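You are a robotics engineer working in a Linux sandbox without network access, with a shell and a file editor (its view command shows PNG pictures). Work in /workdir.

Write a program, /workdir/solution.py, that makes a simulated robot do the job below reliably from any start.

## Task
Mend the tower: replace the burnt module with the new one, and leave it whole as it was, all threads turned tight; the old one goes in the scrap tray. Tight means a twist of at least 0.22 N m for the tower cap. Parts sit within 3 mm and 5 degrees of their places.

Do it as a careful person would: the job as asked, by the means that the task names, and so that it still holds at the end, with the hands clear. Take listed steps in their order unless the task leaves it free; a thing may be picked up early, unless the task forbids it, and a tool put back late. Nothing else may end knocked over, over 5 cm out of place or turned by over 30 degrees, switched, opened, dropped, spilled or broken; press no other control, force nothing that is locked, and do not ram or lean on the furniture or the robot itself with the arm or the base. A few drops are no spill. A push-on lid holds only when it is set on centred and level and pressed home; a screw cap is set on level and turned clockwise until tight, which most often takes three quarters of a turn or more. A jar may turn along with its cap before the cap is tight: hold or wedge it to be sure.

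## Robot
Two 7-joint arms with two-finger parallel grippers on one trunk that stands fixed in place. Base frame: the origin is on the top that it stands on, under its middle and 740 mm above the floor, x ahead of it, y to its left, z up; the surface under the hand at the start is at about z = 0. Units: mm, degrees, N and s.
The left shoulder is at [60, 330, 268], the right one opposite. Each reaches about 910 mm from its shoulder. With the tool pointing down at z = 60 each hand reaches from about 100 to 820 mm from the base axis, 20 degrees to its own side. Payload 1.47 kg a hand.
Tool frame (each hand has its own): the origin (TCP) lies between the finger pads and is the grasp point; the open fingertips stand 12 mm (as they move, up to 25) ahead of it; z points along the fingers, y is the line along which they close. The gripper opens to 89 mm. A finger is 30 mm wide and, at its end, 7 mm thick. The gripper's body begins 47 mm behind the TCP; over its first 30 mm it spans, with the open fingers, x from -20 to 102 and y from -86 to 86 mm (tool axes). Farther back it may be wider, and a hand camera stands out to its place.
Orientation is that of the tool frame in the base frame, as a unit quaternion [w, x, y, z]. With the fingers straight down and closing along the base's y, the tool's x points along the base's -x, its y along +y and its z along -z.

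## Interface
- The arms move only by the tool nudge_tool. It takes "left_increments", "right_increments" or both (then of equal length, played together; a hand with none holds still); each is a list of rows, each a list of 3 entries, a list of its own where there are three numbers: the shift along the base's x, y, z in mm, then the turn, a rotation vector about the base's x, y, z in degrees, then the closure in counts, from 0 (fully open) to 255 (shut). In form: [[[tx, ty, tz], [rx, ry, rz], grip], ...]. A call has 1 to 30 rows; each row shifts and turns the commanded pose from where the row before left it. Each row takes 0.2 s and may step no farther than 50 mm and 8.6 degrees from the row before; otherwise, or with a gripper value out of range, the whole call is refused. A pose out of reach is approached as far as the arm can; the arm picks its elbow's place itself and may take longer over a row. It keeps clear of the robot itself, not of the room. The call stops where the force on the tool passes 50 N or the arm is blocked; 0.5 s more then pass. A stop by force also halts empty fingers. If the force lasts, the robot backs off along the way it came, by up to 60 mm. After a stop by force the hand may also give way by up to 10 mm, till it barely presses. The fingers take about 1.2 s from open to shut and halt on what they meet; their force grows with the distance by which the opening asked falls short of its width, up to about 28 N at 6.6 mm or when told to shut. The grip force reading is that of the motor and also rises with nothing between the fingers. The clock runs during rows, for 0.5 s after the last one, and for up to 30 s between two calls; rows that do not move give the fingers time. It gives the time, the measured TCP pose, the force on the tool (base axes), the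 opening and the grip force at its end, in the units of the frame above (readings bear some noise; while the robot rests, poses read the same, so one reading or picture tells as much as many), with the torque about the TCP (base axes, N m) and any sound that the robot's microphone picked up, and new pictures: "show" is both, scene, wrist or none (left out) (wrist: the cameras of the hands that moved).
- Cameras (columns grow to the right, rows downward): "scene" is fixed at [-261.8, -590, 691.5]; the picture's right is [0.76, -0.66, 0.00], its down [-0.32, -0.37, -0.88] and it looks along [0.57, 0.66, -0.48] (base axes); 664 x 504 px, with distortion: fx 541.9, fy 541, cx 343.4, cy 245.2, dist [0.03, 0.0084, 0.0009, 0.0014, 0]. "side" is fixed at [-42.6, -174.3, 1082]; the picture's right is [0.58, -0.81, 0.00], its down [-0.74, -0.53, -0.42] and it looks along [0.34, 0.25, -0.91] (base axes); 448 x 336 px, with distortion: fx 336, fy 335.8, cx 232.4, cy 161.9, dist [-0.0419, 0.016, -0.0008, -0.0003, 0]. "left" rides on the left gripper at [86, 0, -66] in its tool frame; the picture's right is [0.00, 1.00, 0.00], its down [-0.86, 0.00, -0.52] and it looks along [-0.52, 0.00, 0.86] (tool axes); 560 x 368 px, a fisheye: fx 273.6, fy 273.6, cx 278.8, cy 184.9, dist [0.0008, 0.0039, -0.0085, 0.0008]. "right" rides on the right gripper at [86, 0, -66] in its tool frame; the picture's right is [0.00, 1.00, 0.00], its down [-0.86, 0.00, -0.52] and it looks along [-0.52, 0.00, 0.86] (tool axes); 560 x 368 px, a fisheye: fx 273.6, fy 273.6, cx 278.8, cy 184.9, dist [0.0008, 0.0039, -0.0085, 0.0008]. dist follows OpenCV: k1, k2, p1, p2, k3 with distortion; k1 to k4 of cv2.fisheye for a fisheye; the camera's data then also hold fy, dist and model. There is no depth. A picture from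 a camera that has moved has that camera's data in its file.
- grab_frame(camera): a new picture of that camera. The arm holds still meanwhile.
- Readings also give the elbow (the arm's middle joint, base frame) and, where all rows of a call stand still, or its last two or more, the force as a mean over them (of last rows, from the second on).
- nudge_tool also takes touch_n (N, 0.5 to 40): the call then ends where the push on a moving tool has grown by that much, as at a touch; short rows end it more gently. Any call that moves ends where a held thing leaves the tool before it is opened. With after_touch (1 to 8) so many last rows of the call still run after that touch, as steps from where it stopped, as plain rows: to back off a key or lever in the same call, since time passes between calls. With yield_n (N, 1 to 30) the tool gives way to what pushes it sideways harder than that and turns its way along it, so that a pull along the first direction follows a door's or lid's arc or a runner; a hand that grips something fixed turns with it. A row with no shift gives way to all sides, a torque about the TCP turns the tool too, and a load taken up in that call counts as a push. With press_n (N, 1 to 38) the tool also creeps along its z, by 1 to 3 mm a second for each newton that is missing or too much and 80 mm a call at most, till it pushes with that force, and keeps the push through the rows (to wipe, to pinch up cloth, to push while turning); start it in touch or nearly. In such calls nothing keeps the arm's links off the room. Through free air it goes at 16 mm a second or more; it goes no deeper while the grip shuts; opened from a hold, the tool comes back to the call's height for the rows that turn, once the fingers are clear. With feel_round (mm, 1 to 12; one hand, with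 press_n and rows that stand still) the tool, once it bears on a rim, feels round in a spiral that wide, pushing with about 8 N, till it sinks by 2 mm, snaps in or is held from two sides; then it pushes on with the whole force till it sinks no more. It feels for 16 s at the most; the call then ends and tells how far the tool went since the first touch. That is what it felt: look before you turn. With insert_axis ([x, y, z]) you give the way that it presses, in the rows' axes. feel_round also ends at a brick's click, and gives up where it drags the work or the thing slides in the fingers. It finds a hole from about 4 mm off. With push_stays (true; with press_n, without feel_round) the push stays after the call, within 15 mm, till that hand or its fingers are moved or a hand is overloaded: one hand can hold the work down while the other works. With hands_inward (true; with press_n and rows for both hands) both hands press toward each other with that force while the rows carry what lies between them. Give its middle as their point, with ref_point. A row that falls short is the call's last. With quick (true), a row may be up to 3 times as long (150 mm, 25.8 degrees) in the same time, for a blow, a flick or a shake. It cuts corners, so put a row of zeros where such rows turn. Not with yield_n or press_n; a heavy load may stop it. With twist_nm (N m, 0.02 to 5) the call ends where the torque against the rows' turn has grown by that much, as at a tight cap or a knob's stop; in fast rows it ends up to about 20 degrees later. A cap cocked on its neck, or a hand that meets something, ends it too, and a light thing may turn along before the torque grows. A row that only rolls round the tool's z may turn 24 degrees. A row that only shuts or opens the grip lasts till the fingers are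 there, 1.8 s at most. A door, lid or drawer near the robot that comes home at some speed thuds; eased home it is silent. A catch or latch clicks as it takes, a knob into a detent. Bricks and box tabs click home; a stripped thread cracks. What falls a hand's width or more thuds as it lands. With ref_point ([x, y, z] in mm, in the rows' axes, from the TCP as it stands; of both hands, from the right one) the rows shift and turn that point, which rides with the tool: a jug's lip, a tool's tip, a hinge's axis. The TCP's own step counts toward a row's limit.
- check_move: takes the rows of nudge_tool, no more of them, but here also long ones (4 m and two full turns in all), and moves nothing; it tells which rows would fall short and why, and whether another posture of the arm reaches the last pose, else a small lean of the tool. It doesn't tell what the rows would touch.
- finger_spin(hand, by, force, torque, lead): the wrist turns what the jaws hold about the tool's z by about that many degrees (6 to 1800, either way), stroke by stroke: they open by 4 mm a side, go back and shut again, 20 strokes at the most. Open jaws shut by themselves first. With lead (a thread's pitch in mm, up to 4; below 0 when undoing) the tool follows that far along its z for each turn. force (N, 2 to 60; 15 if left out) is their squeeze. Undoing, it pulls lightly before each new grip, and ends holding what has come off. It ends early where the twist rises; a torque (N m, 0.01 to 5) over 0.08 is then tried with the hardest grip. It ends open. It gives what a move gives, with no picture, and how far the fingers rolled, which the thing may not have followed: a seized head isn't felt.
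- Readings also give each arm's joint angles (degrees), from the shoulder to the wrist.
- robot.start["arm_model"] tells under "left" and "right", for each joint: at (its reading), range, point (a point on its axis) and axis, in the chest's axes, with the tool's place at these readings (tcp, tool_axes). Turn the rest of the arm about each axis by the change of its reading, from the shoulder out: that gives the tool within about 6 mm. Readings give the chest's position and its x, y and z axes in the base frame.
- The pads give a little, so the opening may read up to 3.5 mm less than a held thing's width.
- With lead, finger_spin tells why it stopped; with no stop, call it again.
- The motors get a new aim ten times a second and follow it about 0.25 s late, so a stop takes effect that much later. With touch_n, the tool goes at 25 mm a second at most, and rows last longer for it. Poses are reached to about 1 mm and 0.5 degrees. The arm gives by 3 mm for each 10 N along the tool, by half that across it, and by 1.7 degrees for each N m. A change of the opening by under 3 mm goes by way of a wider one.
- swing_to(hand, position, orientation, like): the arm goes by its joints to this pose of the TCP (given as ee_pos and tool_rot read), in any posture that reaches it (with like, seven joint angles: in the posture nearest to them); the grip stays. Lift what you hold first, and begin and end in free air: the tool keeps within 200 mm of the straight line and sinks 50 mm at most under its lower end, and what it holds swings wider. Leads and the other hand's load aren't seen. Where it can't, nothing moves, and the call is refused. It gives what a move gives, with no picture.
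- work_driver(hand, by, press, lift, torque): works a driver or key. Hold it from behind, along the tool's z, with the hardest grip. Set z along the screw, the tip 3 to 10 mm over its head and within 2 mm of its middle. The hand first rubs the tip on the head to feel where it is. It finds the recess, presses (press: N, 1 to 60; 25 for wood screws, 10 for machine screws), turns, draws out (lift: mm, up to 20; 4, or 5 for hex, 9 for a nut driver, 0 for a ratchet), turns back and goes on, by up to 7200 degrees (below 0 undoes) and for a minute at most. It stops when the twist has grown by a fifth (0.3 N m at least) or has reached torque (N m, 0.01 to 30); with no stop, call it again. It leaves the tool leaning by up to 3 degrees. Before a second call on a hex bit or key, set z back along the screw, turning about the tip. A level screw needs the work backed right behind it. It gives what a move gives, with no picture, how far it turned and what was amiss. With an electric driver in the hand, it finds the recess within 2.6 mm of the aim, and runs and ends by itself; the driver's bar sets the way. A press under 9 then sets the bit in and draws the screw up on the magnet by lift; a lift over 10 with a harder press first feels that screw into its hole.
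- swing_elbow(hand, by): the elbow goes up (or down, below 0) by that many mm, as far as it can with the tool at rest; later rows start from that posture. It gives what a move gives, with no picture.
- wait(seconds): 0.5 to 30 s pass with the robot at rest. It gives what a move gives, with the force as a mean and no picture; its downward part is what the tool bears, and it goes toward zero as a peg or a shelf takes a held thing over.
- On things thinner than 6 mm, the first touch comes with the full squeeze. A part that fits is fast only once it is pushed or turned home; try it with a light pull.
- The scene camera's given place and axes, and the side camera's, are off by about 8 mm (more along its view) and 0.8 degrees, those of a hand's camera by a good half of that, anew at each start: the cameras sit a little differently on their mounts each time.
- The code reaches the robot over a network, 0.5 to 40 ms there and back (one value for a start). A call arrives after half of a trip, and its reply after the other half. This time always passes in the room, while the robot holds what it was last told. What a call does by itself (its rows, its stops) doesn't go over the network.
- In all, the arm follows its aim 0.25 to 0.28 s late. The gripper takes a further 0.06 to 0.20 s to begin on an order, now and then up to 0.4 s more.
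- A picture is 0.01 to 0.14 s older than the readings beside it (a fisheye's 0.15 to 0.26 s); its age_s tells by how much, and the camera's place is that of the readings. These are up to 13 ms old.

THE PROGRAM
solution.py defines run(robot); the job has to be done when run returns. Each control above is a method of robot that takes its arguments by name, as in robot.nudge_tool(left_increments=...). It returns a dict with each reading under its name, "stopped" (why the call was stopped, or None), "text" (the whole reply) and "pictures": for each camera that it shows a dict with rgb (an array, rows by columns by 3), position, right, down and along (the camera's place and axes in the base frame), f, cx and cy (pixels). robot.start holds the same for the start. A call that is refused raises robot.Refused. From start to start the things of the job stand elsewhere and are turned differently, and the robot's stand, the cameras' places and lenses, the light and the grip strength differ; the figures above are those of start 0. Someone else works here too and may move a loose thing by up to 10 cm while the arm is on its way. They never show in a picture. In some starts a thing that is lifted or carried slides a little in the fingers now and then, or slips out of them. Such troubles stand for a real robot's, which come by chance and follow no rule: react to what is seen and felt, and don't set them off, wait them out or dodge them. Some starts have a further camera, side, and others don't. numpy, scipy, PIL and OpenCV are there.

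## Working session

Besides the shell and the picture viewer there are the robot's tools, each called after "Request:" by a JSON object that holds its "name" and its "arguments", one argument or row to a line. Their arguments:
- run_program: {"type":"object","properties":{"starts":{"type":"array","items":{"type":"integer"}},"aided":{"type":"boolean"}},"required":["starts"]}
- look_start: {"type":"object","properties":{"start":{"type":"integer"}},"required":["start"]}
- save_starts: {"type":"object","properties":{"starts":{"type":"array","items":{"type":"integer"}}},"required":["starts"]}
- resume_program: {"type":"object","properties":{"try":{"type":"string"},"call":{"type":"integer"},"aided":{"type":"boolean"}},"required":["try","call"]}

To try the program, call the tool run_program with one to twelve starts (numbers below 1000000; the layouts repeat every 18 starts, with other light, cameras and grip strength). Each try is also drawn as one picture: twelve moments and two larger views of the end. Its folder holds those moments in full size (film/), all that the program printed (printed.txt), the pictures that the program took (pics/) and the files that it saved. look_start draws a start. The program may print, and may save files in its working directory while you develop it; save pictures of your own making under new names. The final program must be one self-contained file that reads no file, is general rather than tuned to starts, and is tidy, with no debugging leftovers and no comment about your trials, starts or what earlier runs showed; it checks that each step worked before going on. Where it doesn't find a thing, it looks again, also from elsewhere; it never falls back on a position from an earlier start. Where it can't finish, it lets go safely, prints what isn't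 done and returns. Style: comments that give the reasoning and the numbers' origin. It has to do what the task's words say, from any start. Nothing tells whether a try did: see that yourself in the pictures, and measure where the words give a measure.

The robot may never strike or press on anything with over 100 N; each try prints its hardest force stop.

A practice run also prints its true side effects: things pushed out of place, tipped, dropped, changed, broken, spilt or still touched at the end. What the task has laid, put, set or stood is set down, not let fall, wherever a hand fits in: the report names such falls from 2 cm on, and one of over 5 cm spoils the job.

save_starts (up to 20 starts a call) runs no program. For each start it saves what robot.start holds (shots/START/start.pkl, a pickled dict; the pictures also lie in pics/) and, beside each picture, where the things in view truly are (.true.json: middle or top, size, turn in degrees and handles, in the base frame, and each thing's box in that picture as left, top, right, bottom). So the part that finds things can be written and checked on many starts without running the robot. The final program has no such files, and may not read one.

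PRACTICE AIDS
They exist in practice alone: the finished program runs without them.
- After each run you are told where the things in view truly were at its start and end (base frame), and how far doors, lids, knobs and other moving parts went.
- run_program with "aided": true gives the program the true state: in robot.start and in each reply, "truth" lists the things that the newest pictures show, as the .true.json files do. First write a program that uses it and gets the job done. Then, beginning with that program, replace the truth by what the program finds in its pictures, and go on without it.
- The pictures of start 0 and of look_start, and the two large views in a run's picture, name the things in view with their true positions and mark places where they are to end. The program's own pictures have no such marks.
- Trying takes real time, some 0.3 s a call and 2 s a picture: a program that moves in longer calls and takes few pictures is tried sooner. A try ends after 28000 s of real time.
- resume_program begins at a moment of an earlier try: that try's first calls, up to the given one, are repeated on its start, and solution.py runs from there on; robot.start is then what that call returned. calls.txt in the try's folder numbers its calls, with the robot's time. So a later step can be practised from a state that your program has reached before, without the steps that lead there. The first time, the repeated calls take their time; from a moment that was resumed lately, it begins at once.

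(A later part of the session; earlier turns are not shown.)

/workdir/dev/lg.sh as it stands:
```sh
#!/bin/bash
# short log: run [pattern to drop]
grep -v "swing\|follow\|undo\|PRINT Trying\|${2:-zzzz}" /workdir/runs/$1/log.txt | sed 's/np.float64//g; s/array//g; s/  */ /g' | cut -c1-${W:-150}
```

```bash
cd /workdir; cat src/c_body.py src/e_arm.py
```

```text
# ------------------------------------------------------------------------------ the robot's body

# Rods with round ends (one end, other end, radius) that cover the robot's outline in pictures.
# LINKS are those of the left arm at zero angles, from its shoulder; the right arm mirrors them.
LINKS = [[((0, 0, -235), (0, 0, -60), 50), ((-50, 0, -240), (-85, 0, -240), 27)],
         [((0, 20, -10), (0, 20, -10), 54)],
         [((0, -65, -5), (0, -65, 130), 52), ((0, -65, 130), (0, 0, 130), 50)],
         [((0, 0, 165), (0, 0, 240), 48), ((53, -35, 293), (53, 20, 293), 48)],
         [((53, 66, 293), (-25, 66, 370), 44), ((-25, 33, 370), (-25, 0, 370), 45)],
         [((-25, 0, 400), (-25, 0, 480), 42), ((-25, 10, 500), (-25, 65, 560), 30),
          ((-25, 65, 560), (-25, 55, 635), 34)],
         [((-25, -10, 635), (-101, -10, 635), 48), ((-101, 0, 660), (-101, 0, 735), 47)]]
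HAND = [((0, 0, -125), (0, 0, -90), 41), ((0, -25, -68), (0, 25, -68), 22),    # body, palm
        ((95, 0, -84), (95, 0, -84), 24), ((80, 0, -102), (45, 0, -130), 12),  # camera, strut
        ((-38, 0, -90), (-38, 0, -120), 25)]                                   # box opposite
HAND += [rod for y in (-1, 1) for rod in (                     # fingers, opened to about 75 mm
    ((0, 64 * y, -58), (0, 45 * y, -85), 18), ((0, 58 * y, -42), (0, 48 * y, -22), 16),
    ((-7, 41 * y, -8), (-7, 41 * y, 12), 8), ((7, 41 * y, -8), (7, 41 * y, 12), 8))]
MAST = [((0, 0, 10), (0, 0, 55), 52), ((30, 0, 100), (-80, 0, 100), 36),
        ((-7, 0, 130), (-185, 0, 800), 20), ((-140, -35, 815), (-140, 35, 815), 45)]
LEVER = 300.0  # mm that count as one radian; with it the sums below follow the robot's own moves


def balls_of(rods):
    """Rows of x, y, z, radius that stand closely enough to fill the rods."""
    return np.array([(*centre, radius) for a, b, radius in rods for centre in np.linspace(
        a, b, 1 + int(np.ceil(np.linalg.norm(np.subtract(a, b)) / radius)))])


def gap_between(balls, others):
    """The least gap for each posture; the others are given per posture, or once for all."""
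    a, b = np.float32(balls), np.swapaxes(np.float32(others), -1, -2)
    square = ((a[..., :3] ** 2).sum(-1, keepdims=True) - 2 * a[..., :3] @ b[..., :3, :]
              + (b[..., :3, :] ** 2).sum(-2, keepdims=True))
    return (np.sqrt(np.abs(square)) - a[..., 3:] - b[..., 3:, :]).min((-1, -2))


class Chain:
    """The geometry of one arm. Postures are rows of seven joint angles, many at a time."""

    def __init__(self, start, side):
        model = start["arm_model"][side]
        self.limits = np.array(model["range"], float).T
        # swing_to refuses to flip the wrist over, so the fifth and sixth joints keep to one side.
        self.limits[:, 4], self.limits[0, 5] = (-120, 120), 10
        self.points = np.array(model["point"]) + start["chest position"]
        self.axes = unit(np.array(model["axis"], float))
        self.tcp = np.array(model["tcp"]) + start["chest position"]
        self.tool = Rotation.from_matrix(np.transpose(model["tool_axes"])).as_matrix()
        # The model is given at the start's angles; turning those back restates it at zero.
        at_zero = self.forward(-np.array([model["at"]]))
        self.tcp, self.tool, self.points, self.axes, _ = (value[0] for value in at_zero)
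        self.shoulder = self.points[0]
        links = [balls_of(rods) * [1, 1 if side == "left" else -1, 1, 1] for rods in LINKS]
        self.link_balls = np.vstack(links) + [*self.shoulder, 0]
        self.link_of = np.repeat(np.arange(7), [len(link) for link in links])
        self.hand_balls = balls_of(HAND)

    def forward(self, postures):
        """TCP, tool axes, and each joint's point, axis and the turn of the link after it."""
        turned, shift = np.tile(np.eye(3), (len(postures), 1, 1)), np.zeros((len(postures), 3))
        points, axes, turns = [], [], []
        for point, axis, angles in zip(self.points, self.axes, postures.T):
            points.append(turned @ point + shift)
            axes.append(turned @ axis)
            turned = turned @ turn(angles[:, None] * axis)
            turns.append(turned)
            shift = points[-1] - turned @ point
        return (turned @ self.tcp + shift, turned @ self.tool,
                np.stack(points, 1), np.stack(axes, 1), np.stack(turns, 1))

    def jacobian(self, postures):
        tcp, tool, points, axes, _ = self.forward(postures)
        rows = np.concatenate([np.cross(axes, tcp[:, None] - points) / LEVER, axes], 2)
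        return tcp, tool, np.swapaxes(rows, 1, 2)

    def solve(self, postures, position, orientation, rounds):
        """Go toward poses with the least joint motion, as the robot does, and tell who arrived."""
        for _ in range(rounds):
            tcp, tool, jacobian = self.jacobian(postures)
            error = np.c_[(position - tcp) / LEVER, np.radians(turn_between(tool, orientation))]
            normal = jacobian @ np.swapaxes(jacobian, 1, 2) + 1e-3 * np.eye(6)
            step = np.degrees((jacobian * np.linalg.solve(normal, error[..., None])).sum(1))
            step /= np.maximum(1, np.abs(step).max(1, keepdims=True) / 25)
            postures = (postures + step + 180) % 360 - 180
        return postures, np.linalg.norm(error, axis=1) * LEVER < 1

    def slack(self, postures):
        """Degrees to the nearest joint limit."""
        return np.minimum(postures - self.limits[0], self.limits[1] - postures).min(1)

    def agility(self, postures):
        """Near zero where the arm is stretched or folded so that it cannot go some way."""
        return np.linalg.svd(self.jacobian(postures)[2], compute_uv=False)[:, -1]

    def balls(self, postures, load=NO_BALLS):
        """The balls that cover the arm: links first, then the hand and what it holds."""
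        tcp, tool, points, _, turns = self.forward(postures)
        joint, moves = self.link_of - 1, self.link_of[:, None] > 0
        links, hand = self.link_balls, np.vstack([self.hand_balls, load])
        moved = np.einsum("nbij,bj->nbi", turns[:, joint], links[:, :3] - self.points[joint])
        centres = np.hstack([np.where(moves, moved + points[:, joint], links[:, :3]),
                             tcp[:, None] + hand[:, :3] @ np.swapaxes(tool, 1, 2)])
        return np.dstack([centres, np.tile(np.r_[links[:, 3], hand[:, 3]], (len(postures), 1))])

# ------------------------------------------------------------------------------ the arms

SHUT, AJAR, OPEN = 255, 80, 38       # closures; the last two leave about 62 and 75 mm
LENS = np.array([86.0, 0.0, -66.0])  # the hand camera's stated place in the tool frame


def hand_axes(heading, lean=0.0):
    """The tool's orientations for headings (where its camera looks), fingers leaning that way."""
    return turn(np.multiply.outer(heading, UP)) @ turn([0, 180 - lean, 0])


class Rig:
    """The robot and its latest readings."""

    def __init__(self, robot):
        self.robot, self.reading = robot, robot.start

    def call(self, control, **arguments):
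        try:
            self.reading = getattr(self.robot, control)(**arguments)
        except self.robot.Refused as refusal:
            raise Retry(f"{control} was refused: {refusal}") from refusal
        return self.reading["stopped"]


class Arm(Chain):
    """One arm's readings, moves and camera."""

    def __init__(self, rig, side):
        super().__init__(rig.reading, side)
        self.rig, self.side = rig, side
        self.closure, self.grip = 0, None
        self.clear_height = 0.0  # where it is safe to move sideways from the present place
        self.mount = None        # the camera's error on its mount, once measured
        self.lens_axes = self.orientation.T @ View(rig.reading["pictures"][side]).axes

    def read(self, name):
        return np.array(self.rig.reading[f"{self.side}_{name}"], float)

    @property
    def position(self):
        return self.read("ee_pos")

    @property
    def orientation(self):
        return Rotation.from_quat(np.roll(self.read("tool_rot"), -1)).as_matrix()

    @property
    def posture(self):
        return self.read("joint angles")

    @property
    def load(self):
        return self.grip.balls if self.grip else NO_BALLS

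    def play(self, steps, **options):
        """Run steps of shift and turn; tells why they were stopped, or None."""
        rows = [[list(step[:3]), list(step[3:]), self.closure] for step in np.array(steps).tolist()]
        for first in range(0, len(rows), 30):
            increments = {f"{self.side}_increments": rows[first:first + 30]}
            stopped = self.rig.call("nudge_tool", **increments, **options)
            if stopped:
                return stopped
        return None

    def go(self, position, pace=20.0, **options):
        """Move in a line. Going by the difference to the readings cancels the arm's steady sag."""
        return self.play(steps_of(position - self.position, np.zeros(3), pace, 1.0), **options)

    def settle(self, position, orientation, tolerance=0.3):
        """Move, then correct till the readings agree; friction swallows some small steps."""
        for _ in range(6):
            shift, rotation = position - self.position, turn_between(self.orientation, orientation)
            if max(*np.abs(shift) * [1, 1, 0.4], *np.abs(rotation) * 0.5) < tolerance:
                return
            if self.play(steps_of(shift, rotation, 15.0, 6.0) + [np.zeros(6)] * 2):
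                raise Retry("the hand was stopped on its way")

    def lower(self, depth, beyond=0.0, touch=8.0):
        """Go down by feel, slowly round the depth at which a touch is expected (if beyond)."""
        slow = min(beyond, depth)
        steps = steps_of((slow - depth) * UP, np.zeros(3), 5.0, 1.0) if depth > slow else []
        if beyond:
            steps += steps_of(-(slow + beyond) * UP, np.zeros(3), 1.5, 1.0)
        return self.play(steps, touch_n=touch)

    def roll(self, degrees, lead=0.0, **options):
        """Turn the upright hand anticlockwise as seen from above; tells how far it got."""
        before, axis = self.orientation, -self.orientation[:, 2]
        self.play(steps_of(lead * degrees / 360 * UP, degrees * axis, 5.0, 20.0), **options)
        short = (degrees - turn_between(before, self.orientation)[2]) * np.sign(degrees)
        return abs(degrees) - ((short + 20) % 360 - 20)

    def set_fingers(self, closure):
        if closure != self.closure:
            self.closure = closure
            self.play([np.zeros(6)])

    def holds(self, width):
        return width - 5 < self.read("opening") < width + 3  # the pads give by 3.5

    def twist(self, readings=1):
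        """The torque against a clockwise turn. One reading has about 0.03 N m of noise."""
        torques = [self.read("wrist_torque")[2]]
        for _ in range(readings - 1):
            self.rig.call("wait", seconds=0.5)
            torques.append(self.read("wrist_torque")[2])
        return np.mean(torques)

    def rise(self):
        if self.position[2] < self.clear_height - 5:
            return self.go(at_height(self.position, self.clear_height), pace=10.0)
        return None

    def legs(self, positions, orientations):
        """The shifts and turns that lead through some poses, from where the tool is."""
        orientations = np.vstack([[self.orientation], orientations])
        return zip(np.diff(np.vstack([self.position, positions]), axis=0),
                   turn_between(orientations[:-1], orientations[1:]))

    def can_follow(self, positions, orientations):
        """Ask the robot, which knows its body best, whether these poses are in reach in turn."""
        rows = [[shift.tolist(), rotation.tolist(), self.closure]
                for shift, rotation in self.legs(positions, orientations)]
        reply = self.rig.robot.check_move(**{f"{self.side}_increments": rows})
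        return "fall short" not in reply["text"]

    def follow(self, postures):
        """Go gently, by rows, through closely spaced postures.

        Rows leave the elbow to the robot; where it strays, a swing on the spot brings it back.
        """
        for piece in np.array_split(postures, 1 + len(postures) // 8):
            if self.play([step for leg in self.legs(*self.forward(piece)[:2])
                          for step in steps_of(*leg, 16.0, 7.0)]):
                raise Retry("the arm was stopped on its way")
            actual, planned = self.balls(np.array([self.posture, piece[-1]]))
            stray = np.linalg.norm(actual - planned, axis=1).max()
            dbg('  follow', self.position.round(), 'stray', stray)
            if stray > 20 and not self.try_swing(piece[-1]) and stray > 45:
                raise Retry("the robot refused the way")

    def swing(self, goal):
        """Go straight in joint angles, in pieces that keep within what swing_to allows."""
        postures = np.linspace(self.posture, goal, 3 + int(np.abs(goal - self.posture).max() / 2.5))
        tcp = self.forward(postures)[0]
        bulge = np.linalg.norm(tcp - np.linspace(tcp[0], tcp[-1], len(tcp)), axis=1).max()
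        if bulge > 100 or tcp[:, 2].min() < min(tcp[0, 2], tcp[-1, 2]) - 25:
            self.swing(postures[len(postures) // 2])
            self.swing(goal)
        elif not self.try_swing(goal):
            self.follow(postures[1:])

    def try_swing(self, goal):
        (tcp,), (tool,) = self.forward(goal[None])[:2]
        quaternion = np.roll(Rotation.from_matrix(tool).as_quat(), 1)
        try:
            stopped = self.rig.call("swing_to", hand=self.side, position=tcp.tolist(),
                                    orientation=quaternion.tolist(), like=goal.tolist())
        except Retry:
            return False
        if stopped:
            raise Retry("the arm was stopped on its way")
        return True

    def view(self):
        """A picture from the hand at rest, placed by the tool's reading and the measured mount."""
        self.rig.call("wait", seconds=0.7)  # the arm's lag and the picture's age
        view = View(self.rig.robot.grab_frame(camera=self.side)["pictures"][self.side])
        view.given = self.position + self.orientation @ LENS, self.orientation @ self.lens_axes
        view.remount(np.zeros(6) if self.mount is None else self.mount)
        return view


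def steps_of(shift, rotation, longest, widest):
    count = int(np.ceil(max(np.linalg.norm(shift) / longest, np.linalg.norm(rotation) / widest, 1)))
    return [np.r_[shift, rotation] / count] * count


@dataclass
class Station:
    """A run of tool poses that one arm can follow, such as down to a part, and its postures."""
    arm: Arm
    positions: np.ndarray
    orientations: np.ndarray
    postures: np.ndarray
    cost: float

    @property
    def heading(self):
        return azimuth_of(self.orientations[0, :, 1]) - 90


class Pilot:
    """Chooses postures and routes that keep both arms clear of the room and of each other."""
    WEIGHTS = np.array([1, 1, 0.8, 1, 0.5, 0.5, 0.25])  # roughly how far each joint moves things
    LEAST_GAP, TRAVEL_GAP = 5.0, 22.0

    def __init__(self, arms, room):
        self.arms, self.room = arms, room
        self.random = np.random.default_rng(0)
        self.latest, self.shunned = None, []  # stations; the shunned ones led to a setback

    def other(self, arm):
        return self.arms[arm is self.arms[0]]

    def fixtures(self, arm):
        """The parts of the robot that cannot get out of an arm's way."""
        other = self.other(arm)
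        base = other.link_balls[other.link_of == 0]
        return np.vstack([balls_of(MAST), base, [*other.shoulder, 54]])

    def travel(self, a, b):
        return np.linalg.norm((a - b) * self.WEIGHTS, axis=-1)

    def gaps(self, arm, postures, load, ignored=(), obstacles=NO_BALLS):
        """Each posture's least distance to the room, the robot, the arm itself and the table."""
        balls = arm.balls(postures, load)
        link = np.r_[arm.link_of, np.full(balls.shape[1] - len(arm.link_of), 7)]
        # Fingertips and load are meant to come down to the table; all that is behind them is not.
        bulk = balls[:, np.flatnonzero(np.r_[arm.link_of > 2, arm.hand_balls[:, 2] < -30])]
        # The robot picks its elbow's place itself, up to some 20 mm from where it is expected.
        padded = balls + np.outer((link == 3) | (link == 4), [0, 0, 0, 20])
        return np.min([self.room.clearance(padded[:, link > 2], ignored),
                       gap_between(balls[:, link > 0], np.vstack([self.fixtures(arm), obstacles])),
                       gap_between(balls[:, link == 7], balls[:, link < 6]),
                       gap_between(balls[:, (link == 5) | (link == 6)], balls[:, link < 3]),
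                       (bulk[..., 2] - bulk[..., 3]).min(1)], axis=0)

    def plan(self, arm, positions, orientations, costs=0.0, load=NO_BALLS, **surroundings):
        """The best of several runs of poses (arrays: run by pose) for an arm, or None."""
        run = np.arange(max(700, 6 * len(positions))) % len(positions)
        # Seven joints reach a pose in many ways: try from near the present posture and from afar.
        near = arm.posture + self.random.normal(0, 25, (len(run), 7))
        afar = self.random.uniform([-170, -80, -170, 40, -60, 40, -170],
                                   [170, 80, 170, 140, 60, 130, 170], (len(run), 7))
        postures = np.where(self.random.random((len(run), 1)) < 0.4, near, afar)
        history, worst = np.zeros((len(run), 0, 7)), np.tile([50.0, 40.0, 1.0], (len(run), 1))
        for step in range(positions.shape[1]):
            postures, able = arm.solve(postures, positions[run, step], orientations[run, step],
                                       4 if step else 25)
            able &= arm.slack(postures) > 8
            if step:  # a leap means that a joint has gone round through its limit
                able &= np.abs(postures - history[:, -1]).max(1) < 60
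            gaps = np.full(len(run), -1.0)
            if able.any():
                gaps[able] = self.gaps(arm, postures[able], load, **surroundings)
            worst = np.minimum(worst, np.c_[gaps, arm.slack(postures), arm.agility(postures)])
            keep = (gaps > self.LEAST_GAP) & (worst[:, 2] > 0.08)
            if not keep.any():
                return None
            history = np.hstack([history, postures[:, None]])[keep]
            run, postures, worst = run[keep], postures[keep], worst[keep]
        # Little room, a joint near its limit, an awkward posture, a low elbow and a long way cost.
        elbow = arm.forward(postures)[2][:, 3, 2]
        cost = ((np.array([30, 12, 0.2]) / worst).sum(1) + np.maximum(430 - elbow, 0) / 150
                + self.travel(history[:, 0], arm.posture) / (70 if arm.grip else 150)
                + np.broadcast_to(costs, len(positions))[run])
        lenses = positions[run, 0] + orientations[run, 0] @ LENS
        for station in self.shunned:  # the fault may have been the posture, or glare in that view
            lens = station.positions[0] + station.orientations[0] @ LENS
            cost += 0.4 * (np.linalg.norm(lenses - lens, axis=1) < 40)
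            if station.arm is arm:
                cost += 1.5 * (self.travel(history[:, 0], station.postures[0]) < 20)
        i = np.argmin(cost)
        return Station(arm, positions[run[i]], orientations[run[i]], history[i], cost[i])

    def between(self, way, spacing=2.0):
        """Evenly spaced postures along a way, less its first."""
        return np.vstack([np.linspace(a, b, 2 + int(self.travel(a, b) / spacing))[1:]
                          for a, b in zip(way, way[1:])])

    def route(self, arm, goal, obstacles=NO_BALLS):
        """A clear way to a goal, as postures from the present one on."""
        ends = np.array([arm.posture, goal])
        end_tcps = arm.forward(ends)[0]
        end_gaps = self.gaps(arm, ends, arm.load, obstacles=obstacles)

        def leeway(postures):
            # Out of a tight place the gap has to grow; the fingers never tip much beyond level.
            tcp, tool = arm.forward(postures)[:2]
            opening_up = end_gaps - 3 + 0.1 * np.linalg.norm(tcp[:, None] - end_tcps, axis=2)
            need = np.minimum(self.TRAVEL_GAP, opening_up.min(1))
            return np.min([self.gaps(arm, postures, arm.load, obstacles=obstacles) - need,
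                           -30 - 100 * tool[:, 2, 2], tcp[:, 2] - min(70, *end_tcps[:, 2] - 5)], 0)

        way = arm.grip and self.level_route(arm, ends, leeway)
        if arm.grip and not way and arm.grip.patience:  # another posture at the goal may have one
            arm.grip.patience -= 1
            raise Retry("there is no level way to that place")
        return way or self.any_route(arm, ends, leeway)

    def level_route(self, arm, ends, leeway):
        """A way that carries a part upright, low and over the table, if there is one.

        A part that slips out on such a way does not fall far, nor off the table. The way is a
        cubic curve in place and heading, improved by pulling its two handles about at random.
        """
        share = np.linspace(0, 1, 25 + int(self.travel(*ends) / 4))[:, None]
        line = (1 - share) * ends[0] + share * ends[1]
        tcp, tool = arm.forward(line)[:2]
        ups = unit(np.einsum("nij,nj->ni", tool, (1 - share) * tool[0, 2] + share * tool[-1, 2]))
        tool = turn(unit(np.cross(ups, UP)) * [[angle(up, UP)] for up in ups]) @ tool
        margin = min(80, *self.room.inland(tcp[[0, -1]]) - 10)
        best = np.inf, np.zeros((2, 4)), None
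        for attempt in range(200):
            handles = best[1] + self.random.normal(0, self.random.uniform(2, 9) ** 2, (2, 4))
            bow = 3 * share * (1 - share) * ((1 - share) * handles[0] + share * handles[1])
            path = (1 - share) * tcp[0] + share * tcp[-1] + bow[:, :3]
            postures, able = arm.solve(line, path, turn(bow[:, 3:] * UP) @ tool, 6)
            leaps = np.abs(np.diff(postures, axis=0, prepend=ends[:1])).max(1)
            lack = -np.minimum([leeway(postures), 30 * (able - 1), arm.slack(postures) - 3,
                                15 - leaps, self.room.inland(path) - margin], 0).sum(0)
            strides = np.linalg.norm(np.diff(np.c_[path, bow[:, 3]], axis=0), axis=1)
            exposure = strides @ path[1:, 2] / 1000
            cost = exposure + 10 * lack.mean() + 100 * lack.any()
            if cost < best[0]:
                best = cost, handles, None if lack.any() else list(postures)
            if best[2] and attempt > 50:
                break
        dbg('level route', attempt, best[0], best[1].round().tolist(), bool(best[2]))
        return best[2]

    def any_route(self, arm, ends, leeway):
        """A way that goes straight in joint angles if that is clear, else round about."""
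        def advance(tree, target):
            """Grow a tree of ways toward a posture, stopping well short of what is in the way."""
            way = min(tree, key=lambda way: self.travel(way[-1], target))
            line = self.between([way[-1], target])
            clear = np.argmin(np.r_[leeway(line) > 0, False])
            if clear == len(line) or clear > 4:
                way = way + [line[-1 if clear == len(line) else clear * 2 // 3]]
                tree.append(way)
            return way

        # Two trees, one from each end, reach for random postures over the ends and for each other.
        tcp, tool = arm.forward(ends)[:2]
        lifted = np.vstack([arm.solve(ends, tcp + lift * UP, tool, 10)[0]
                            for lift in (60, 130, 220, 320)])
        trees = [[[ends[0]]], [[ends[1]]]]
        for attempt in range(400):
            side, blend = attempt % 2, self.random.random()
            target = (blend * self.random.choice(lifted) + (1 - blend) * self.random.choice(lifted)
                      + self.random.normal(0, self.random.uniform(0, min(10 + attempt, 70)), 7))
            target = [*ends, *lifted, target][min(attempt, 2 + len(lifted))]
            out = advance(trees[side], np.clip(target, arm.limits[0] + 5, arm.limits[1] - 5))
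            back = advance(trees[1 - side], out[-1])
            if np.allclose(out[-1], back[-1]):
                break
        else:
            raise Retry(f"the {arm.side} arm found no clear route")
        way, corners = (out + back[-2::-1])[::-1 if side else 1], [ends[0]]
        while len(way) > 1:  # cut all the corners that can be cut
            way = way[next(i for i in range(len(way) - 1, 0, -1)
                           if i == 1 or leeway(self.between([way[0], way[i]])).min() > 0):]
            corners.append(way[0])
        return corners

    def standing(self, arm):
        return arm.balls(arm.posture[None])[0]

    def drive(self, arm, goal):
        arm.clear_height = 0.0
        if self.travel(arm.posture, goal) < 0.5:
            return
        way = self.route(arm, goal, self.standing(self.other(arm)))
        if arm.grip:  # a swing is so fast that it would fling a slipping part
            arm.follow(self.between(way, 6.0))
        else:
            for posture in way[1:]:
                arm.swing(posture)

    def make_way(self, arm, needed, wanted):
        """Fold an idle arm away from the balls that the other one needs, or would like, to pass."""
        radius, bearing, height, heading = self.random.uniform(
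            [180, -180, 360, -90], [450, 180, 620, 90], (150, 4)).T
        positions = (at_height(arm.shoulder, 0) + radius[:, None] * toward(bearing)
                     + height[:, None] * UP)
        orientations = hand_axes(bearing + 180 + heading)
        outward = unit(arm.shoulder * [5, 1, 0])  # ahead and to its own side it is least in the way
        moving, rests = self.standing(arm)[np.sum(arm.link_of == 0):], []
        for balls, gap, cost in ((wanted, 110, 0), (wanted, 60, 1), (needed, 50, 3),
                                 (needed, 20, 7), (needed, 10, 10), (needed, 0, 17)):
            if gap_between(moving, balls) > min(gap + 10, 70):
                rests.append(Station(arm, None, None, [arm.posture], cost + 3))
                break
            rests.append(self.plan(arm, positions[:, None], orientations[:, None],
                                   cost + 1 - toward(bearing) @ outward, arm.load,
                                   obstacles=balls + [0, 0, 0, gap]))
        for rest in sorted(filter(None, rests), key=lambda rest: rest.cost)[:3]:
            with suppress(Retry):
                return self.drive(arm, rest.postures[0])
        raise Retry(f"the {arm.side} arm cannot get out of the way")

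    @staticmethod
    def swept(arm, postures, grain):
        """The balls of many postures, thinned out to the largest in each cube of some size."""
        balls = arm.balls(postures, arm.load).reshape(-1, 4)
        balls = balls[np.argsort(-balls[:, 3])]
        return balls[np.unique(balls[:, :3] // grain, axis=0, return_index=True)[1]]

    def arrive(self, station):
        """Bring an arm to the first pose of a station, with the other arm out of its way."""
        arm, other, self.latest = station.arm, self.other(station.arm), station
        needed = self.swept(arm, station.postures, 10)
        passed = np.vstack([arm.posture, self.between(self.route(arm, station.postures[0]), 15.0)])
        try:
            self.make_way(other, needed, np.vstack([needed, self.swept(arm, passed, 40)]))
        except Retry:  # this arm hems the other one in, so it has to step back first
            self.make_way(arm, self.standing(other), self.standing(other) + [0, 0, 0, 150])
            self.make_way(other, needed, needed)
        self.drive(arm, station.postures[0])
        arm.clear_height = station.positions[0, 2]
        poses = station.positions, station.orientations
        if len(station.postures) > 1 and not arm.can_follow(*poses):
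            raise Retry(f"the {arm.side} arm would fall short from this posture")

    def viewpoint(self, arm, point, aims, leans, judge, open_sight):
        """A station that has a point at one of the aims (tool frame); judge prices lens places."""
        headings = np.arange(0, 360, 15.0)
        orientations = np.vstack([hand_axes(headings, lean) for lean in leans])
        stations = []
        for rank, aim in enumerate(np.array(aims, float)):
            positions = point - orientations @ aim
            # Thin balls along the line of sight, up to 190 mm from the point, keep it open.
            lengths = np.arange(120, open_sight * np.linalg.norm(aim - LENS) - 190, 40)[:, None]
            sight = np.c_[LENS + lengths * unit(aim - LENS), np.full(len(lengths), 5)]
            stations.append(self.plan(arm, positions[:, None], orientations[:, None],
                                      rank + judge(positions + orientations @ LENS), sight))
            if stations[-1] and stations[-1].cost < rank + 3.5:  # the next cannot be much better
                break
        return cheapest(stations)


def cheapest(stations):
    return min(filter(None, stations), key=lambda station: station.cost, default=None)
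```

```bash
cd /workdir; dev/lg.sh 029_start9 "grip \|way \|level route" | grep -A70 "put the burnt" | head -75; echo; dev/lg.sh 029_start14 "grip \|way \|level route" | sed -n '/^\[257/,$p' | head -50
```

```text
[187 323s] == put the burnt module in the scrap tray
[207 354s] calib left [ 4.15 -1.36 2.83 -0.4 -0.23 -0.38] [259.46 199.56 0. ] 0.77
[220 379s] FORCED DROP burnt module [235.1 236.2 169.1]
[221 380s] SOUND heard: thud
[222 381s] RETRY the arm was stopped on its way
[222 381s] RETRY the burnt module is not in the fingers
[227 389s] on rod? burnt module 0.0 0.0
[231 396s] search burnt module [254.03 226.86 20. ] 0.64 [([290.96, 399.69, 25. ]), ([-0.18, -0.98, 0. ])]
[236 401s] search burnt module [290.84 391.44 20. ] 0.82 [([287.01, 398.12, 25. ]), ([-0.1, -1. , 0. ])]
[236 401s] TRUTH-seen burnt module [-0.2 -0.71 0. ] tilt 90 90
[245 414s] found again burnt module 0.74 [([287.73, 397.72, 25. ]), ([-0.11, -0.99, 0. ])]
[245 414s] TRUTH-seen burnt module [-0.65 -0.34 0. ] tilt 90 90
[250 426s] refresh burnt module 0.78 [287.14 397.89 25. ] [-0.12 -0.99 0. ] [287.73 397.72 25. ]
[250 426s] TRUTH-seen burnt module [ 0.04 -0.52 0. ] tilt 90 90
[254 431s] refresh burnt module 0.7 [287.04 397.6 25. ] [-0.12 -0.99 0. ] [287.14 397.89 25. ]
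[254 431s] TRUTH-seen burnt module [ 0.13 -0.23 0. ] tilt 90 90
[265 464s] FORCED DROP burnt module [285.7 378.8 97.5]
[267 466s] RETRY the arm was stopped on its way
[267 466s] RETRY the burnt module is not in the fingers
[273 474s] search burnt module [297.26 373.33 20. ] 0.83 [([286.89, 312.19, 37. ]), ([ 0., 0., -1.])]
[273 474s] TRUTH-seen burnt module [ 0.11 -1.19 0.5 ] tilt 180 180
[282 488s] found again burnt module 0.87 [([286.56, 311.27, 37. ]), ([ 0., 0., -1.])]
[282 488s] TRUTH-seen burnt module [ 0.44 -0.27 0.5 ] tilt 180 180
[287 494s] refresh burnt module 0.9 [286.06 311.32 37. ] [ 0. 0. -1.] [286.56 311.27 37. ]
[287 494s] TRUTH-seen burnt module [ 0.94 -0.32 0.5 ] tilt 180 180
[291 499s] refresh burnt module 0.9 [285.88 311.41 37. ] [ 0. 0. -1.] [286.06 311.32 37. ]
[291 499s] TRUTH-seen burnt module [ 1.12 -0.41 0.5 ] tilt 180 180
[313 536s] set down burnt module -0.29 [-1. 0.8 -0.2]
[313 536s] TRUTH-seen burnt module [0.34 0.27 0. ] tilt 90 90
[318 542s] refresh burnt module 0.85 [302.05 350.11 25. ] [-0.15 0.99 0. ] [300.86 349.51 25. ]
[318 542s] TRUTH-seen burnt module [ 0.69 -0.41 0. ] tilt 90 90
[322 547s] refresh burnt module 0.87 [302.68 350.24 25. ] [-0.19 0.98 0. ] [302.05 350.11 25. ]
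[322 547s] TRUTH-seen burnt module [ 0.8 -0.41 0. ] tilt 90 90
[326 553s] refresh burnt module 0.62 [302.26 350.51 25. ] [-0.2 0.98 0. ] [302.68 350.24 25. ]
[326 553s] TRUTH-seen burnt module [ 1.37 -0.65 0. ] tilt 90 90
[329 558s] TRUTH-model [ 0.44 -1.46 -0.36] tilt 91 89.82
[331 559s] TRUTH-model [ 0.57 -1.46 -1.16] tilt 91 89.81
[341 584s] TRUTH-model [ 1.46 0.59 -1.26] tilt 91 90.01
[341 584s] set down burnt module 0.26 [-0.2 0.1 0.4]
[341 584s] TRUTH-seen burnt module [ 1.23 0.4 -1. ] tilt 91 90
[346 589s] refresh burnt module 0.72 [302.14 351.68 25. ] [-0.73 -0.68 0. ] [300.99 350.44 25. ]
[346 589s] TRUTH-seen burnt module [-0.59 -0.08 -1. ] tilt 90 90
[353 604s] refresh burnt module 0.78 [301.98 350.41 25. ] [-0.77 -0.64 0. ] [302.14 351.68 25. ]
[353 604s] TRUTH-seen burnt module [ 0.23 0.44 -1. ] tilt 90 90
[357 609s] refresh burnt module 0.84 [302.02 350.51 25. ] [-0.77 -0.64 0. ] [301.98 350.41 25. ]
[357 609s] TRUTH-seen burnt module [ 0.19 0.34 -1. ] tilt 90 90
[361 614s] TRUTH-model [ 1.34 1.75 -1.79] tilt 90 89.88
[362 616s] TRUTH-model [ 1.73 1.57 -1.88] tilt 90 89.85
[364 618s] TRUTH-model [ 1.84 1.45 -1.89] tilt 90 89.88
[366 620s] TRUTH-model [ 1.84 1.45 -1.89] tilt 90 89.88
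[368 624s] TRUTH-model [ 1.84 1.45 -1.89] tilt 90 89.88
[375 645s] FORCED DROP burnt module [287.6 439.7 292.6]
[376 646s] SOUND heard: thud
[377 648s] RETRY the arm was stopped on its way
[377 648s] RETRY the burnt module is not in the fingers
[385 660s] search burnt module [284.54 478.9 20. ] 0.72 [([227.01, 484.68, 41. ]), ([ 0., 0., -1.])]
[385 660s] TRUTH-seen burnt module [-1.01 0.32 0.5 ] tilt 180 180
[395 674s] found again burnt module 0.65 [([226.42, 484.91, 41. ]), ([ 0., 0., -1.])]
[395 674s] TRUTH-seen burnt module [-0.42 0.09 0.5 ] tilt 180 180
[400 682s] refresh burnt module 0.95 [225.68 485.11 41. ] [ 0. 0. -1.] [226.42 484.91 41. ]
[400 682s] TRUTH-seen burnt module [ 0.32 -0.11 0.5 ] tilt 180 180
[404 687s] refresh burnt module 0.96 [225.56 484.99 41. ] [ 0. 0. -1.] [225.68 485.11 41. ]
[404 687s] TRUTH-seen burnt module [0.44 0.01 0.5 ] tilt 180 180
[405 692s] TRUTH-model [ 1.28 -1.32 0.81] tilt 180 179.87
[406 694s] TRUTH-model [ 1.42 -1.39 -0.01] tilt 180 179.89
[408 696s] TRUTH-model [ 1.12 -1.72 0.11] tilt 180 179.92
[417 718s] TRUTH-model [-0.86 -0.33 -2.19] tilt 90 90.1
[418 720s] TRUTH-model [-1.53 -1.08 -1.8 ] tilt 90 90.02
[419 721s] TRUTH-model [-0.75 -0.47 -1.22] tilt 90 89.92
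[419 721s] set down burnt module 34.2 [-0.5 -0.1 -1.3]
[419 721s] RETRY the burnt module did not come to rest at the height expected
--
[551 970s] PRINT Stopped: the burnt module cannot be found. Not done: put the burnt module in the scrap tray; fit the new module; put the orange modul

[257 488s] set down burnt module 0.34 [-0.1 0.6 0.9]
[257 488s] TRUTH-seen burnt module [-0.16 -0.12 0. ] tilt 90 90
[262 494s] refresh burnt module 0.66 [347.91 -0.54 25. ] [-0.9 -0.44 0. ] [350.58 0.32 25. ]
[262 494s] TRUTH-seen burnt module [1.74 2.6 0. ] tilt 90 90
[267 504s] refresh burnt module 0.78 [350.82 -0.63 25. ] [-0.95 -0.32 0. ] [347.91 -0.54 25. ]
[267 504s] TRUTH-seen burnt module [-0.31 0.59 0. ] tilt 90 90
[271 509s] refresh burnt module 0.74 [351.2 -0.68 25. ] [-0.95 -0.32 0. ] [350.82 -0.63 25. ]
[271 509s] TRUTH-seen burnt module [-0.65 0.55 0. ] tilt 90 90
[272 511s] TRUTH-model [ 1.26 1. -0.89] tilt 90 89.92
[273 513s] TRUTH-model [ 1.36 0.7 -0.4 ] tilt 90 89.98
[275 514s] TRUTH-model [ 1.46 1. -0.19] tilt 90 89.92
[286 531s] TRUTH-model [ 0.45 -0.12 -1.79] tilt 1 0.26
[286 531s] tray 0.9 [150. 95. 0.] [155. 85. 0.]
[287 533s] TRUTH-model [ 0.05 0.68 -1.79] tilt 1 0.26
[288 536s] TRUTH-model [ 0.62 0.37 -1.59] tilt 1 0.16
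[288 536s] set down burnt module 1.79 [0.8 0.1 0.5]
[288 536s] TRUTH-seen burnt module [0.68 0.37 0.5 ] tilt 1 0
[293 542s] refresh burnt module 0.77 [155.97 85.23 4. ] [0. 0. 1.] [155.32 84.63 4. ]
[293 542s] TRUTH-seen burnt module [ 0.03 -0.23 0.5 ] tilt 0 0
[293 542s] == fit the new module
[299 553s] refresh new module 0.95 [ 268.57 -292.89 0. ] [0. 0. 1.] [ 267.57 -289.02 0. ]
[299 553s] TRUTH-seen new module [ 0.43 -0.11 0.5 ] tilt 0 0
[303 558s] refresh new module 0.68 [ 268.48 -293.43 0. ] [0. 0. 1.] [ 268.57 -292.89 0. ]
[303 558s] TRUTH-seen new module [0.52 0.43 0.5 ] tilt 0 0
[310 570s] FORCED DROP new module [ 167.7 -254.3 179.6]
[311 572s] SOUND heard: thud
[312 573s] RETRY the arm was stopped on its way
[312 573s] RETRY the new module is not in the fingers
[318 581s] search new module [ 144.61 -267.67 20. ] 0.82 [([ 308.99, -381.45, 37. ]), ([ 0., 0., -1.])]
[323 586s] search new module [ 308.99 -381.45 20. ] 0.83 [([ 308.28, -381.93, 37. ]), ([ 0., 0., -1.])]
[323 586s] TRUTH-seen new module [ 0.72 -0.07 0.5 ] tilt 180 180
[330 599s] found again new module 0.87 [([ 309.39, -382.13, 37. ]), ([ 0., 0., -1.])]
[330 599s] TRUTH-seen new module [-0.39 0.13 0.5 ] tilt 180 180
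[354 639s] calib right [ 1.88 -4.04 2.44 -0.54 -0.34 0.56] [ 309.4 -381.94 37. ] 0.85
[354 639s] TRUTH-seen new module [-0.4 -0.06 0.5 ] tilt 180 180
[359 646s] refresh new module 0.89 [ 309.61 -381.78 37. ] [ 0. 0. -1.] [ 309.4 -381.94 37. ]
[359 646s] TRUTH-seen new module [-0.61 -0.22 0.5 ] tilt 180 180
[363 652s] refresh new module 0.93 [ 309.47 -382.41 37. ] [ 0. 0. -1.] [ 309.61 -381.78 37. ]
[363 652s] TRUTH-seen new module [-0.47 0.41 0.5 ] tilt 180 180
[383 688s] set down new module -0.72 [-0.3 1.3 0.3]
[383 688s] TRUTH-seen new module [ 0.07 -0.38 0. ] tilt 90 90
[388 693s] refresh new module 0.81 [ 198.2 -548.52 25. ] [-0.76 -0.64 0. ] [ 200.11 -550.75 25. ]
[388 693s] TRUTH-seen new module [-0.05 0.43 0. ] tilt 90 90
[394 701s] refresh new module 0.95 [ 198.26 -547.89 25. ] [-0.77 -0.64 0. ] [ 198.2 -548.52 25. ]
[394 701s] TRUTH-seen new module [-0.07 -0.24 0. ] tilt 90 90
[398 706s] refresh new module 0.95 [ 198.5 -548.24 25. ] [-0.77 -0.64 0. ] [ 198.26 -547.89 25. ]
[398 706s] TRUTH-seen new module [-0.24 0.03 0. ] tilt 90 90
[406 718s] RETRY the right arm found no clear route
[412 746s] RETRY the robot refused the way
[432 771s] 134.03 over rod [ 0.29 -0.29 134.03]
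```

View /workdir/runs/029_start14/film.png

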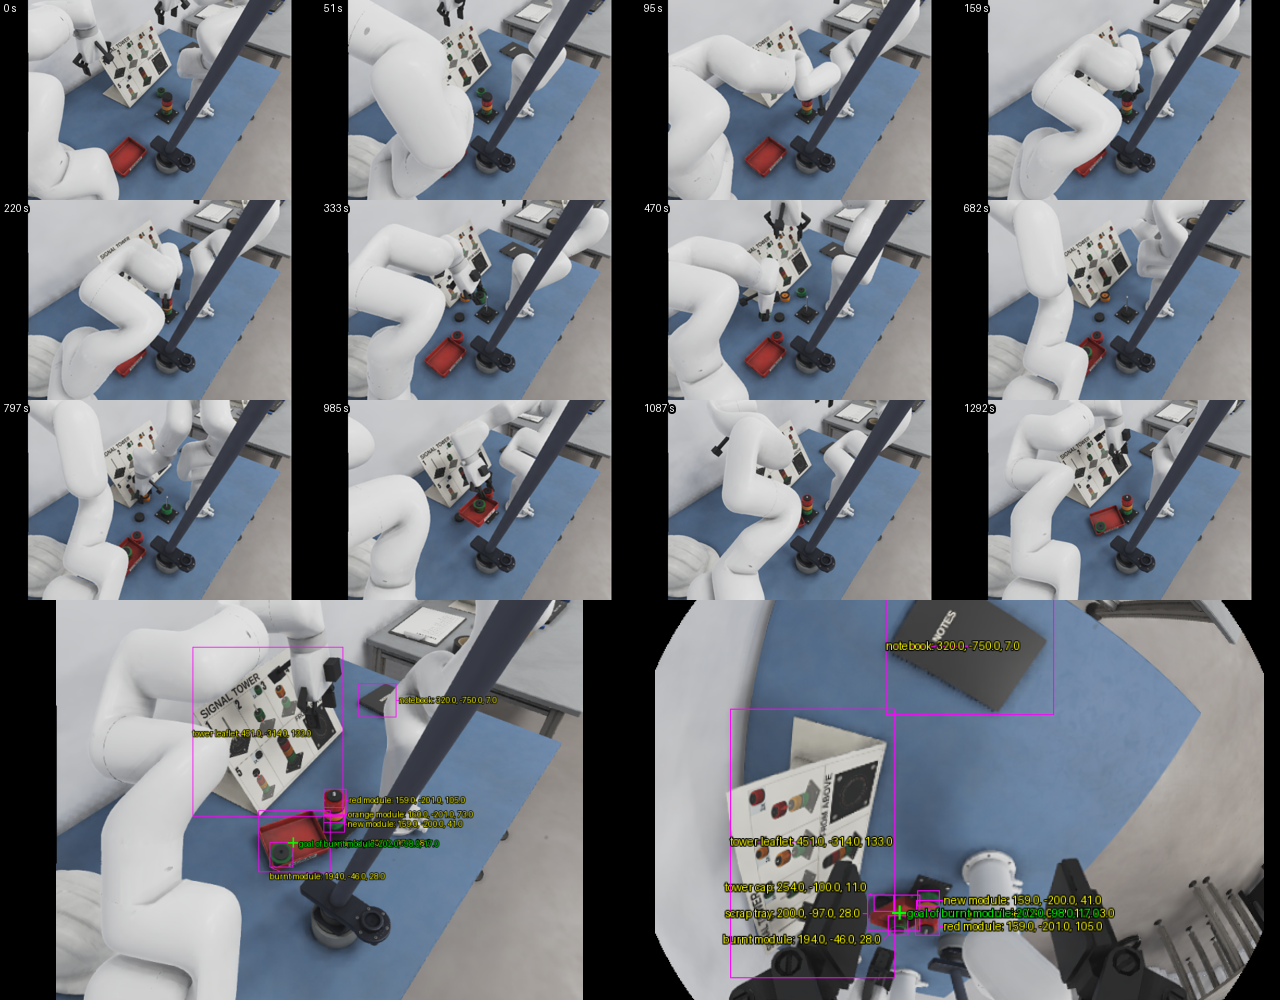

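```bash
cd /workdir; dev/lg.sh 029_start14 "level route" | sed -n '/put the red module back/,$p' | head -50; echo; dev/lg.sh 029_start9 "level route" | sed -n '/^\[395/,/^\[420/p'
```

```text
[544 945s] == put the red module back
[544 945s] way red module right 0.0 5.79 None
[544 945s] way red module right 32.0 4.46 2.21
[548 949s] refresh red module 0.75 [175.58 -3.17 0. ] [0. 0. 1.] [175.05 -3.88 0. ]
[548 949s] TRUTH-seen red module [-0.58 0.17 0.5 ] tilt 0 0
[552 954s] refresh red module 0.72 [176.27 -2.88 0. ] [0. 0. 1.] [175.58 -3.17 0. ]
[552 954s] TRUTH-seen red module [-1.27 -0.12 0.5 ] tilt 0 0
[553 960s] TRUTH-model [-2.38 -1.35 -2.4 ] tilt 0 0.19
[554 962s] TRUTH-model [-2.28 -1.04 -3.1 ] tilt 1 0.36
[556 964s] TRUTH-model [-2.28 -1.24 -3. ] tilt 1 0.36
[556 964s] grip red module drop 2.06 tip 1.14 share 0.5 open 51.4 still 0.5 slid 0.03 
[569 982s] TRUTH-model [-3.52 -1.66 -3.18] tilt 0 0.31
[569 982s] grip red module drop 0.85 tip 4.33 share 0.49 open 51.4 still 0.49 slid 0.05 
[572 986s] TRUTH-model [-2.82 -1.17 -3.28] tilt 0 0.35
[572 986s] 135.48 over rod [ -0.1 0.41 135.48]
[573 988s] TRUTH-model [-2.22 -1.55 -3.08] tilt 0 0.24
[573 988s] 129.28 on rod [ -0.7 -0.26 129.28] [-0.8 0. 0.1]
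[574 996s] STOP nudge_tool stopped in row 2 (right hand): it sank and bears again, or is held from two sides; the commanded pose is now the measured o
[574 996s] TRUTH-model [-2.54 -1.32 -3.05] tilt 4 3.69
[574 996s] 90.29 felt [ 2.84 0.3 90.29] 140.0, -200.0]
the right tool went since the first touch: [3.0, 2.2, -39.0]
chest position: [0.1, -0.0, 268.2]
chest axes: [[1.0, 0.0, 0.0], [0.0, 1.0, 0.0], [0.0, 0.0, 1.0]]
stopped in row 2 (right hand): it sank and bears again, or is held from two sides; the commanded pose is now the measured one
[575 998s] TRUTH-model [-2.74 -1.72 -3.05] tilt 4 3.69
[575 998s] 90.29 slide [ 3.04 0.7 90.29] [ 0.4 -1. 0.1] stopped in row 3 (right hand): the force on the tool changed by as much as was asked; the comm
[576 998s] TRUTH-model [-3.16 -1.12 -2.34] tilt 4 3.69
[577 1000s] TRUTH-model [-3.24 -1.52 -3.05] tilt 4 3.69
[577 1000s] 90.29 slide [ 2.54 0.5 90.29] [-0.9 -0.4 0.8] stopped in row 4 (right hand): the force on the tool changed by as much as was asked; the co
[578 1000s] TRUTH-model [-2.46 -1.04 -3.04] tilt 4 3.62
[579 1002s] TRUTH-model [-2.64 -1.44 -3.05] tilt 4 3.58
[579 1002s] 90.29 slide [ 2.94 0.46 90.29] [ 0.6 -0.6 0.8] stopped in row 4 (right hand): the force on the tool changed by as much as was asked; the c
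[580 1003s] TRUTH-model [-2.96 -1.26 -3.14] tilt 4 3.48
[581 1004s] TRUTH-model [-3.04 -1.32 -2.75] tilt 4 3.66
[581 1004s] 89.99 slide [ 3.34 0.31 89.99] [ 0.2 -0.5 1.1] stopped in row 4 (right hand): the force on the tool changed by as much as was asked; the c
[582 1005s] TRUTH-model [-3.16 -1.14 -2.34] tilt 4 3.62
[583 1006s] TRUTH-model [-2.44 -1.42 -2.95] tilt 4 3.66
[583 1006s] 90.19 slide [ 2.74 0.41 90.19] [-0.3 0.2 1.3] stopped in row 4 (right hand): the force on the tool changed by as much as was asked; the co
[584 1007s] TRUTH-model [-3.08 -1.27 -2.43] tilt 4 3.55
[585 1008s] TRUTH-model [-2.64 -1.34 -2.85] tilt 4 3.58
[585 1008s] 90.09 slide [ 2.94 0.36 90.09] [0.2 0.5 0.9] stopped in row 4 (right hand): the force on the tool changed by as much as was asked; the com
[586 1009s] TRUTH-model [-3.18 -1.34 -2.13] tilt 4 3.65
[589 1012s] on rod? red module 1.55 0.43
[590 1014s] == screw the cap on tight
[590 1014s] way cap right 0.0 2.22 None
[590 1014s] way cap right 32.0 2.58 None
[590 1014s] way cap left 0.0 2.13 3.8
[596 1024s] refresh cap 0.65 [255.08 -98.32 0. ] [0. 0. 1.] [249.71 -99.72 0. ]
[596 1024s] TRUTH-seen cap [-3.08 0.32 0.5 ] tilt 0 0
[598 1028s] RETRY the hand met something on its way down to the cap

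[395 674s] found again burnt module 0.65 [([226.42, 484.91, 41. ]), ([ 0., 0., -1.])]
[395 674s] TRUTH-seen burnt module [-0.42 0.09 0.5 ] tilt 180 180
[395 674s] way burnt module left 122.0 6.57 None
[395 674s] way burnt module left 180.0 6.75 None
[400 682s] refresh burnt module 0.95 [225.68 485.11 41. ] [ 0. 0. -1.] [226.42 484.91 41. ]
[400 682s] TRUTH-seen burnt module [ 0.32 -0.11 0.5 ] tilt 180 180
[404 687s] refresh burnt module 0.96 [225.56 484.99 41. ] [ 0. 0. -1.] [225.68 485.11 41. ]
[404 687s] TRUTH-seen burnt module [0.44 0.01 0.5 ] tilt 180 180
[405 692s] TRUTH-model [ 1.28 -1.32 0.81] tilt 180 179.87
[406 694s] TRUTH-model [ 1.42 -1.39 -0.01] tilt 180 179.89
[408 696s] TRUTH-model [ 1.12 -1.72 0.11] tilt 180 179.92
[408 696s] grip burnt module drop 0 tip 4.64 share 0.34 open 51.0 still 0.34 slid 0.17 
[417 718s] TRUTH-model [-0.86 -0.33 -2.19] tilt 90 90.1
[417 718s] grip burnt module drop 2.4 tip 4.43 share 0.28 open 51.0 still 0.28 slid 0.06 
[418 720s] TRUTH-model [-1.53 -1.08 -1.8 ] tilt 90 90.02
[419 721s] TRUTH-model [-0.75 -0.47 -1.22] tilt 90 89.92
[419 721s] set down burnt module 34.2 [-0.5 -0.1 -1.3]
[419 721s] RETRY the burnt module did not come to rest at the height expected
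[422 724s] TRUTH-model [-0.96 -0.32 32.89] tilt 90 90.02
[422 724s] grip burnt module drop 0.0 tip 90.02 share 0.25 open 51.0 still 0.25 slid 0.05 
[422 724s] RETRY there is no level way to that place
[424 733s] TRUTH-model [-0.96 -0.32 32.89] tilt 90 90.02
[424 733s] grip burnt module drop 0.0 tip 90.02 share 0.25 open 51.0 still 0.25 slid 0.05 
[424 733s] RETRY there is no level way to that place
[426 742s] TRUTH-model [-0.96 -0.32 32.89] tilt 90 90.02
[426 742s] grip burnt module drop 0.0 tip 90.02 share 0.25 open 51.0 still 0.25 slid 0.06 
[444 800s] TRUTH-model [ 0.68 -0.94 32.86] tilt 90 89.82
[444 800s] grip burnt module drop 0.0 tip 89.82 share 0.25 open 51.0 still 0.25 slid 0 
[445 801s] TRUTH-model [ 1.03 -0.76 32.89] tilt 90 90.01
[446 805s] TRUTH-model [ 1.48 -1.79 32.26] tilt 90 89.82
[446 805s] set down burnt module -0.31 [-0.6 -0.2 0.6]
[446 805s] TRUTH-seen burnt module [ 1.67 -1.56 32. ] tilt 90 90
[451 811s] refresh burnt module 0.58 [158.77 -71.8 25. ] [0.76 0.66 0. ] [ 149.43 -100.6 25. ]
[451 811s] TRUTH-seen burnt module [6.26 5.68 6. ] tilt 159 90
[451 811s] way burnt module left 90 2.1 None
[451 811s] way burnt module left 90 1.99 None
[451 811s] way burnt module left 90 2.14 None
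[451 811s] way burnt module left 90 2.07 None
[451 811s] way burnt module left 90 2.36 None
[451 811s] way burnt module left 90 4.26 None
[451 811s] way burnt module left 90 2.4 None
[451 811s] way burnt module left 90 2.45 None
[451 811s] way burnt module left 90 2.98 None
[451 811s] way burnt module left 90 2.44 None
[451 811s] way burnt module left 90 5.13 None
[451 811s] way burnt module left 90 2.89 None
[451 811s] way burnt module right 90 2.89 None
[451 811s] way burnt module right 90 3.53 None
[451 811s] way burnt module right 90 2.15 None
[451 811s] way burnt module right 90 4.16 None
[455 818s] refresh burnt module 0.48 [159.32 -71.07 25. ] [0.77 0.64 0. ] [158.77 -71.8 25. ]
[455 818s] TRUTH-seen burnt module [5.48 5.22 6. ] tilt 159 90
[459 823s] refresh burnt module 0.03 [133.94 -92.88 25. ] [ 0.98 -0.2 0. ] [159.32 -71.07 25. ]
[459 823s] RETRY the burnt module is not where it was
[464 833s] search burnt module [159.32 -71.07 20. ] 0.83 [([176.71, -48.13, 37. ]), ([ 0., 0., -1.])]
[464 833s] TRUTH-seen burnt module [ 1.29 -5.87 12.5 ] tilt 159 180
[470 841s] found again burnt module 0.4 [([159.15, -62.49, 25. ]), ([0.94, 0.35, 0. ])]
[470 841s] RETRY what seemed to be the burnt module is something else
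[473 849s] search burnt module [176.71 -48.13 20. ] 0.0 [None, None]
[478 856s] search burnt module [176.71 -48.13 20. ] 0.0 [None, None]
[481 858s] search burnt module [-110. 40. 20.] 0.0 [None, None]
[484 864s] search burnt module [335. 210. 20.] 0.0 [None, None]
[489 868s] search burnt module [ 360. -285. 20.] 0.0 [None, None]
[492 872s] search burnt module [575. -75. 20.] 0.0 [None, None]
[498 884s] search burnt module [300. 510. 20.] 0.0 [None, None]
[510 903s] search burnt module [162.15 -65.09 20. ] 0.0 [None, None]
[517 916s] search burnt module [-60. 605. 20.] 0.0 [None, None]
[527 935s] search burnt module [ -25. -145. 20.] 0.0 [None, None]
[532 939s] search burnt module [ 75. 125. 20.] 0.92 [([173.8 , -49.39, 37. ]), ([ 0., 0., -1.])]
[538 948s] search burnt module [635. 220. 20.] 0.0 [None, None]
[544 962s] search burnt module [ 650. -365. 20.] 0.0 [None, None]
[551 970s] search burnt module [600. 520. 20.] 0.0 [None, None]
[551 970s] PRINT Stopped: the burnt module cannot be found. Not done: put the burnt module in the scrap tray; fit the new module; put the orange modul
```

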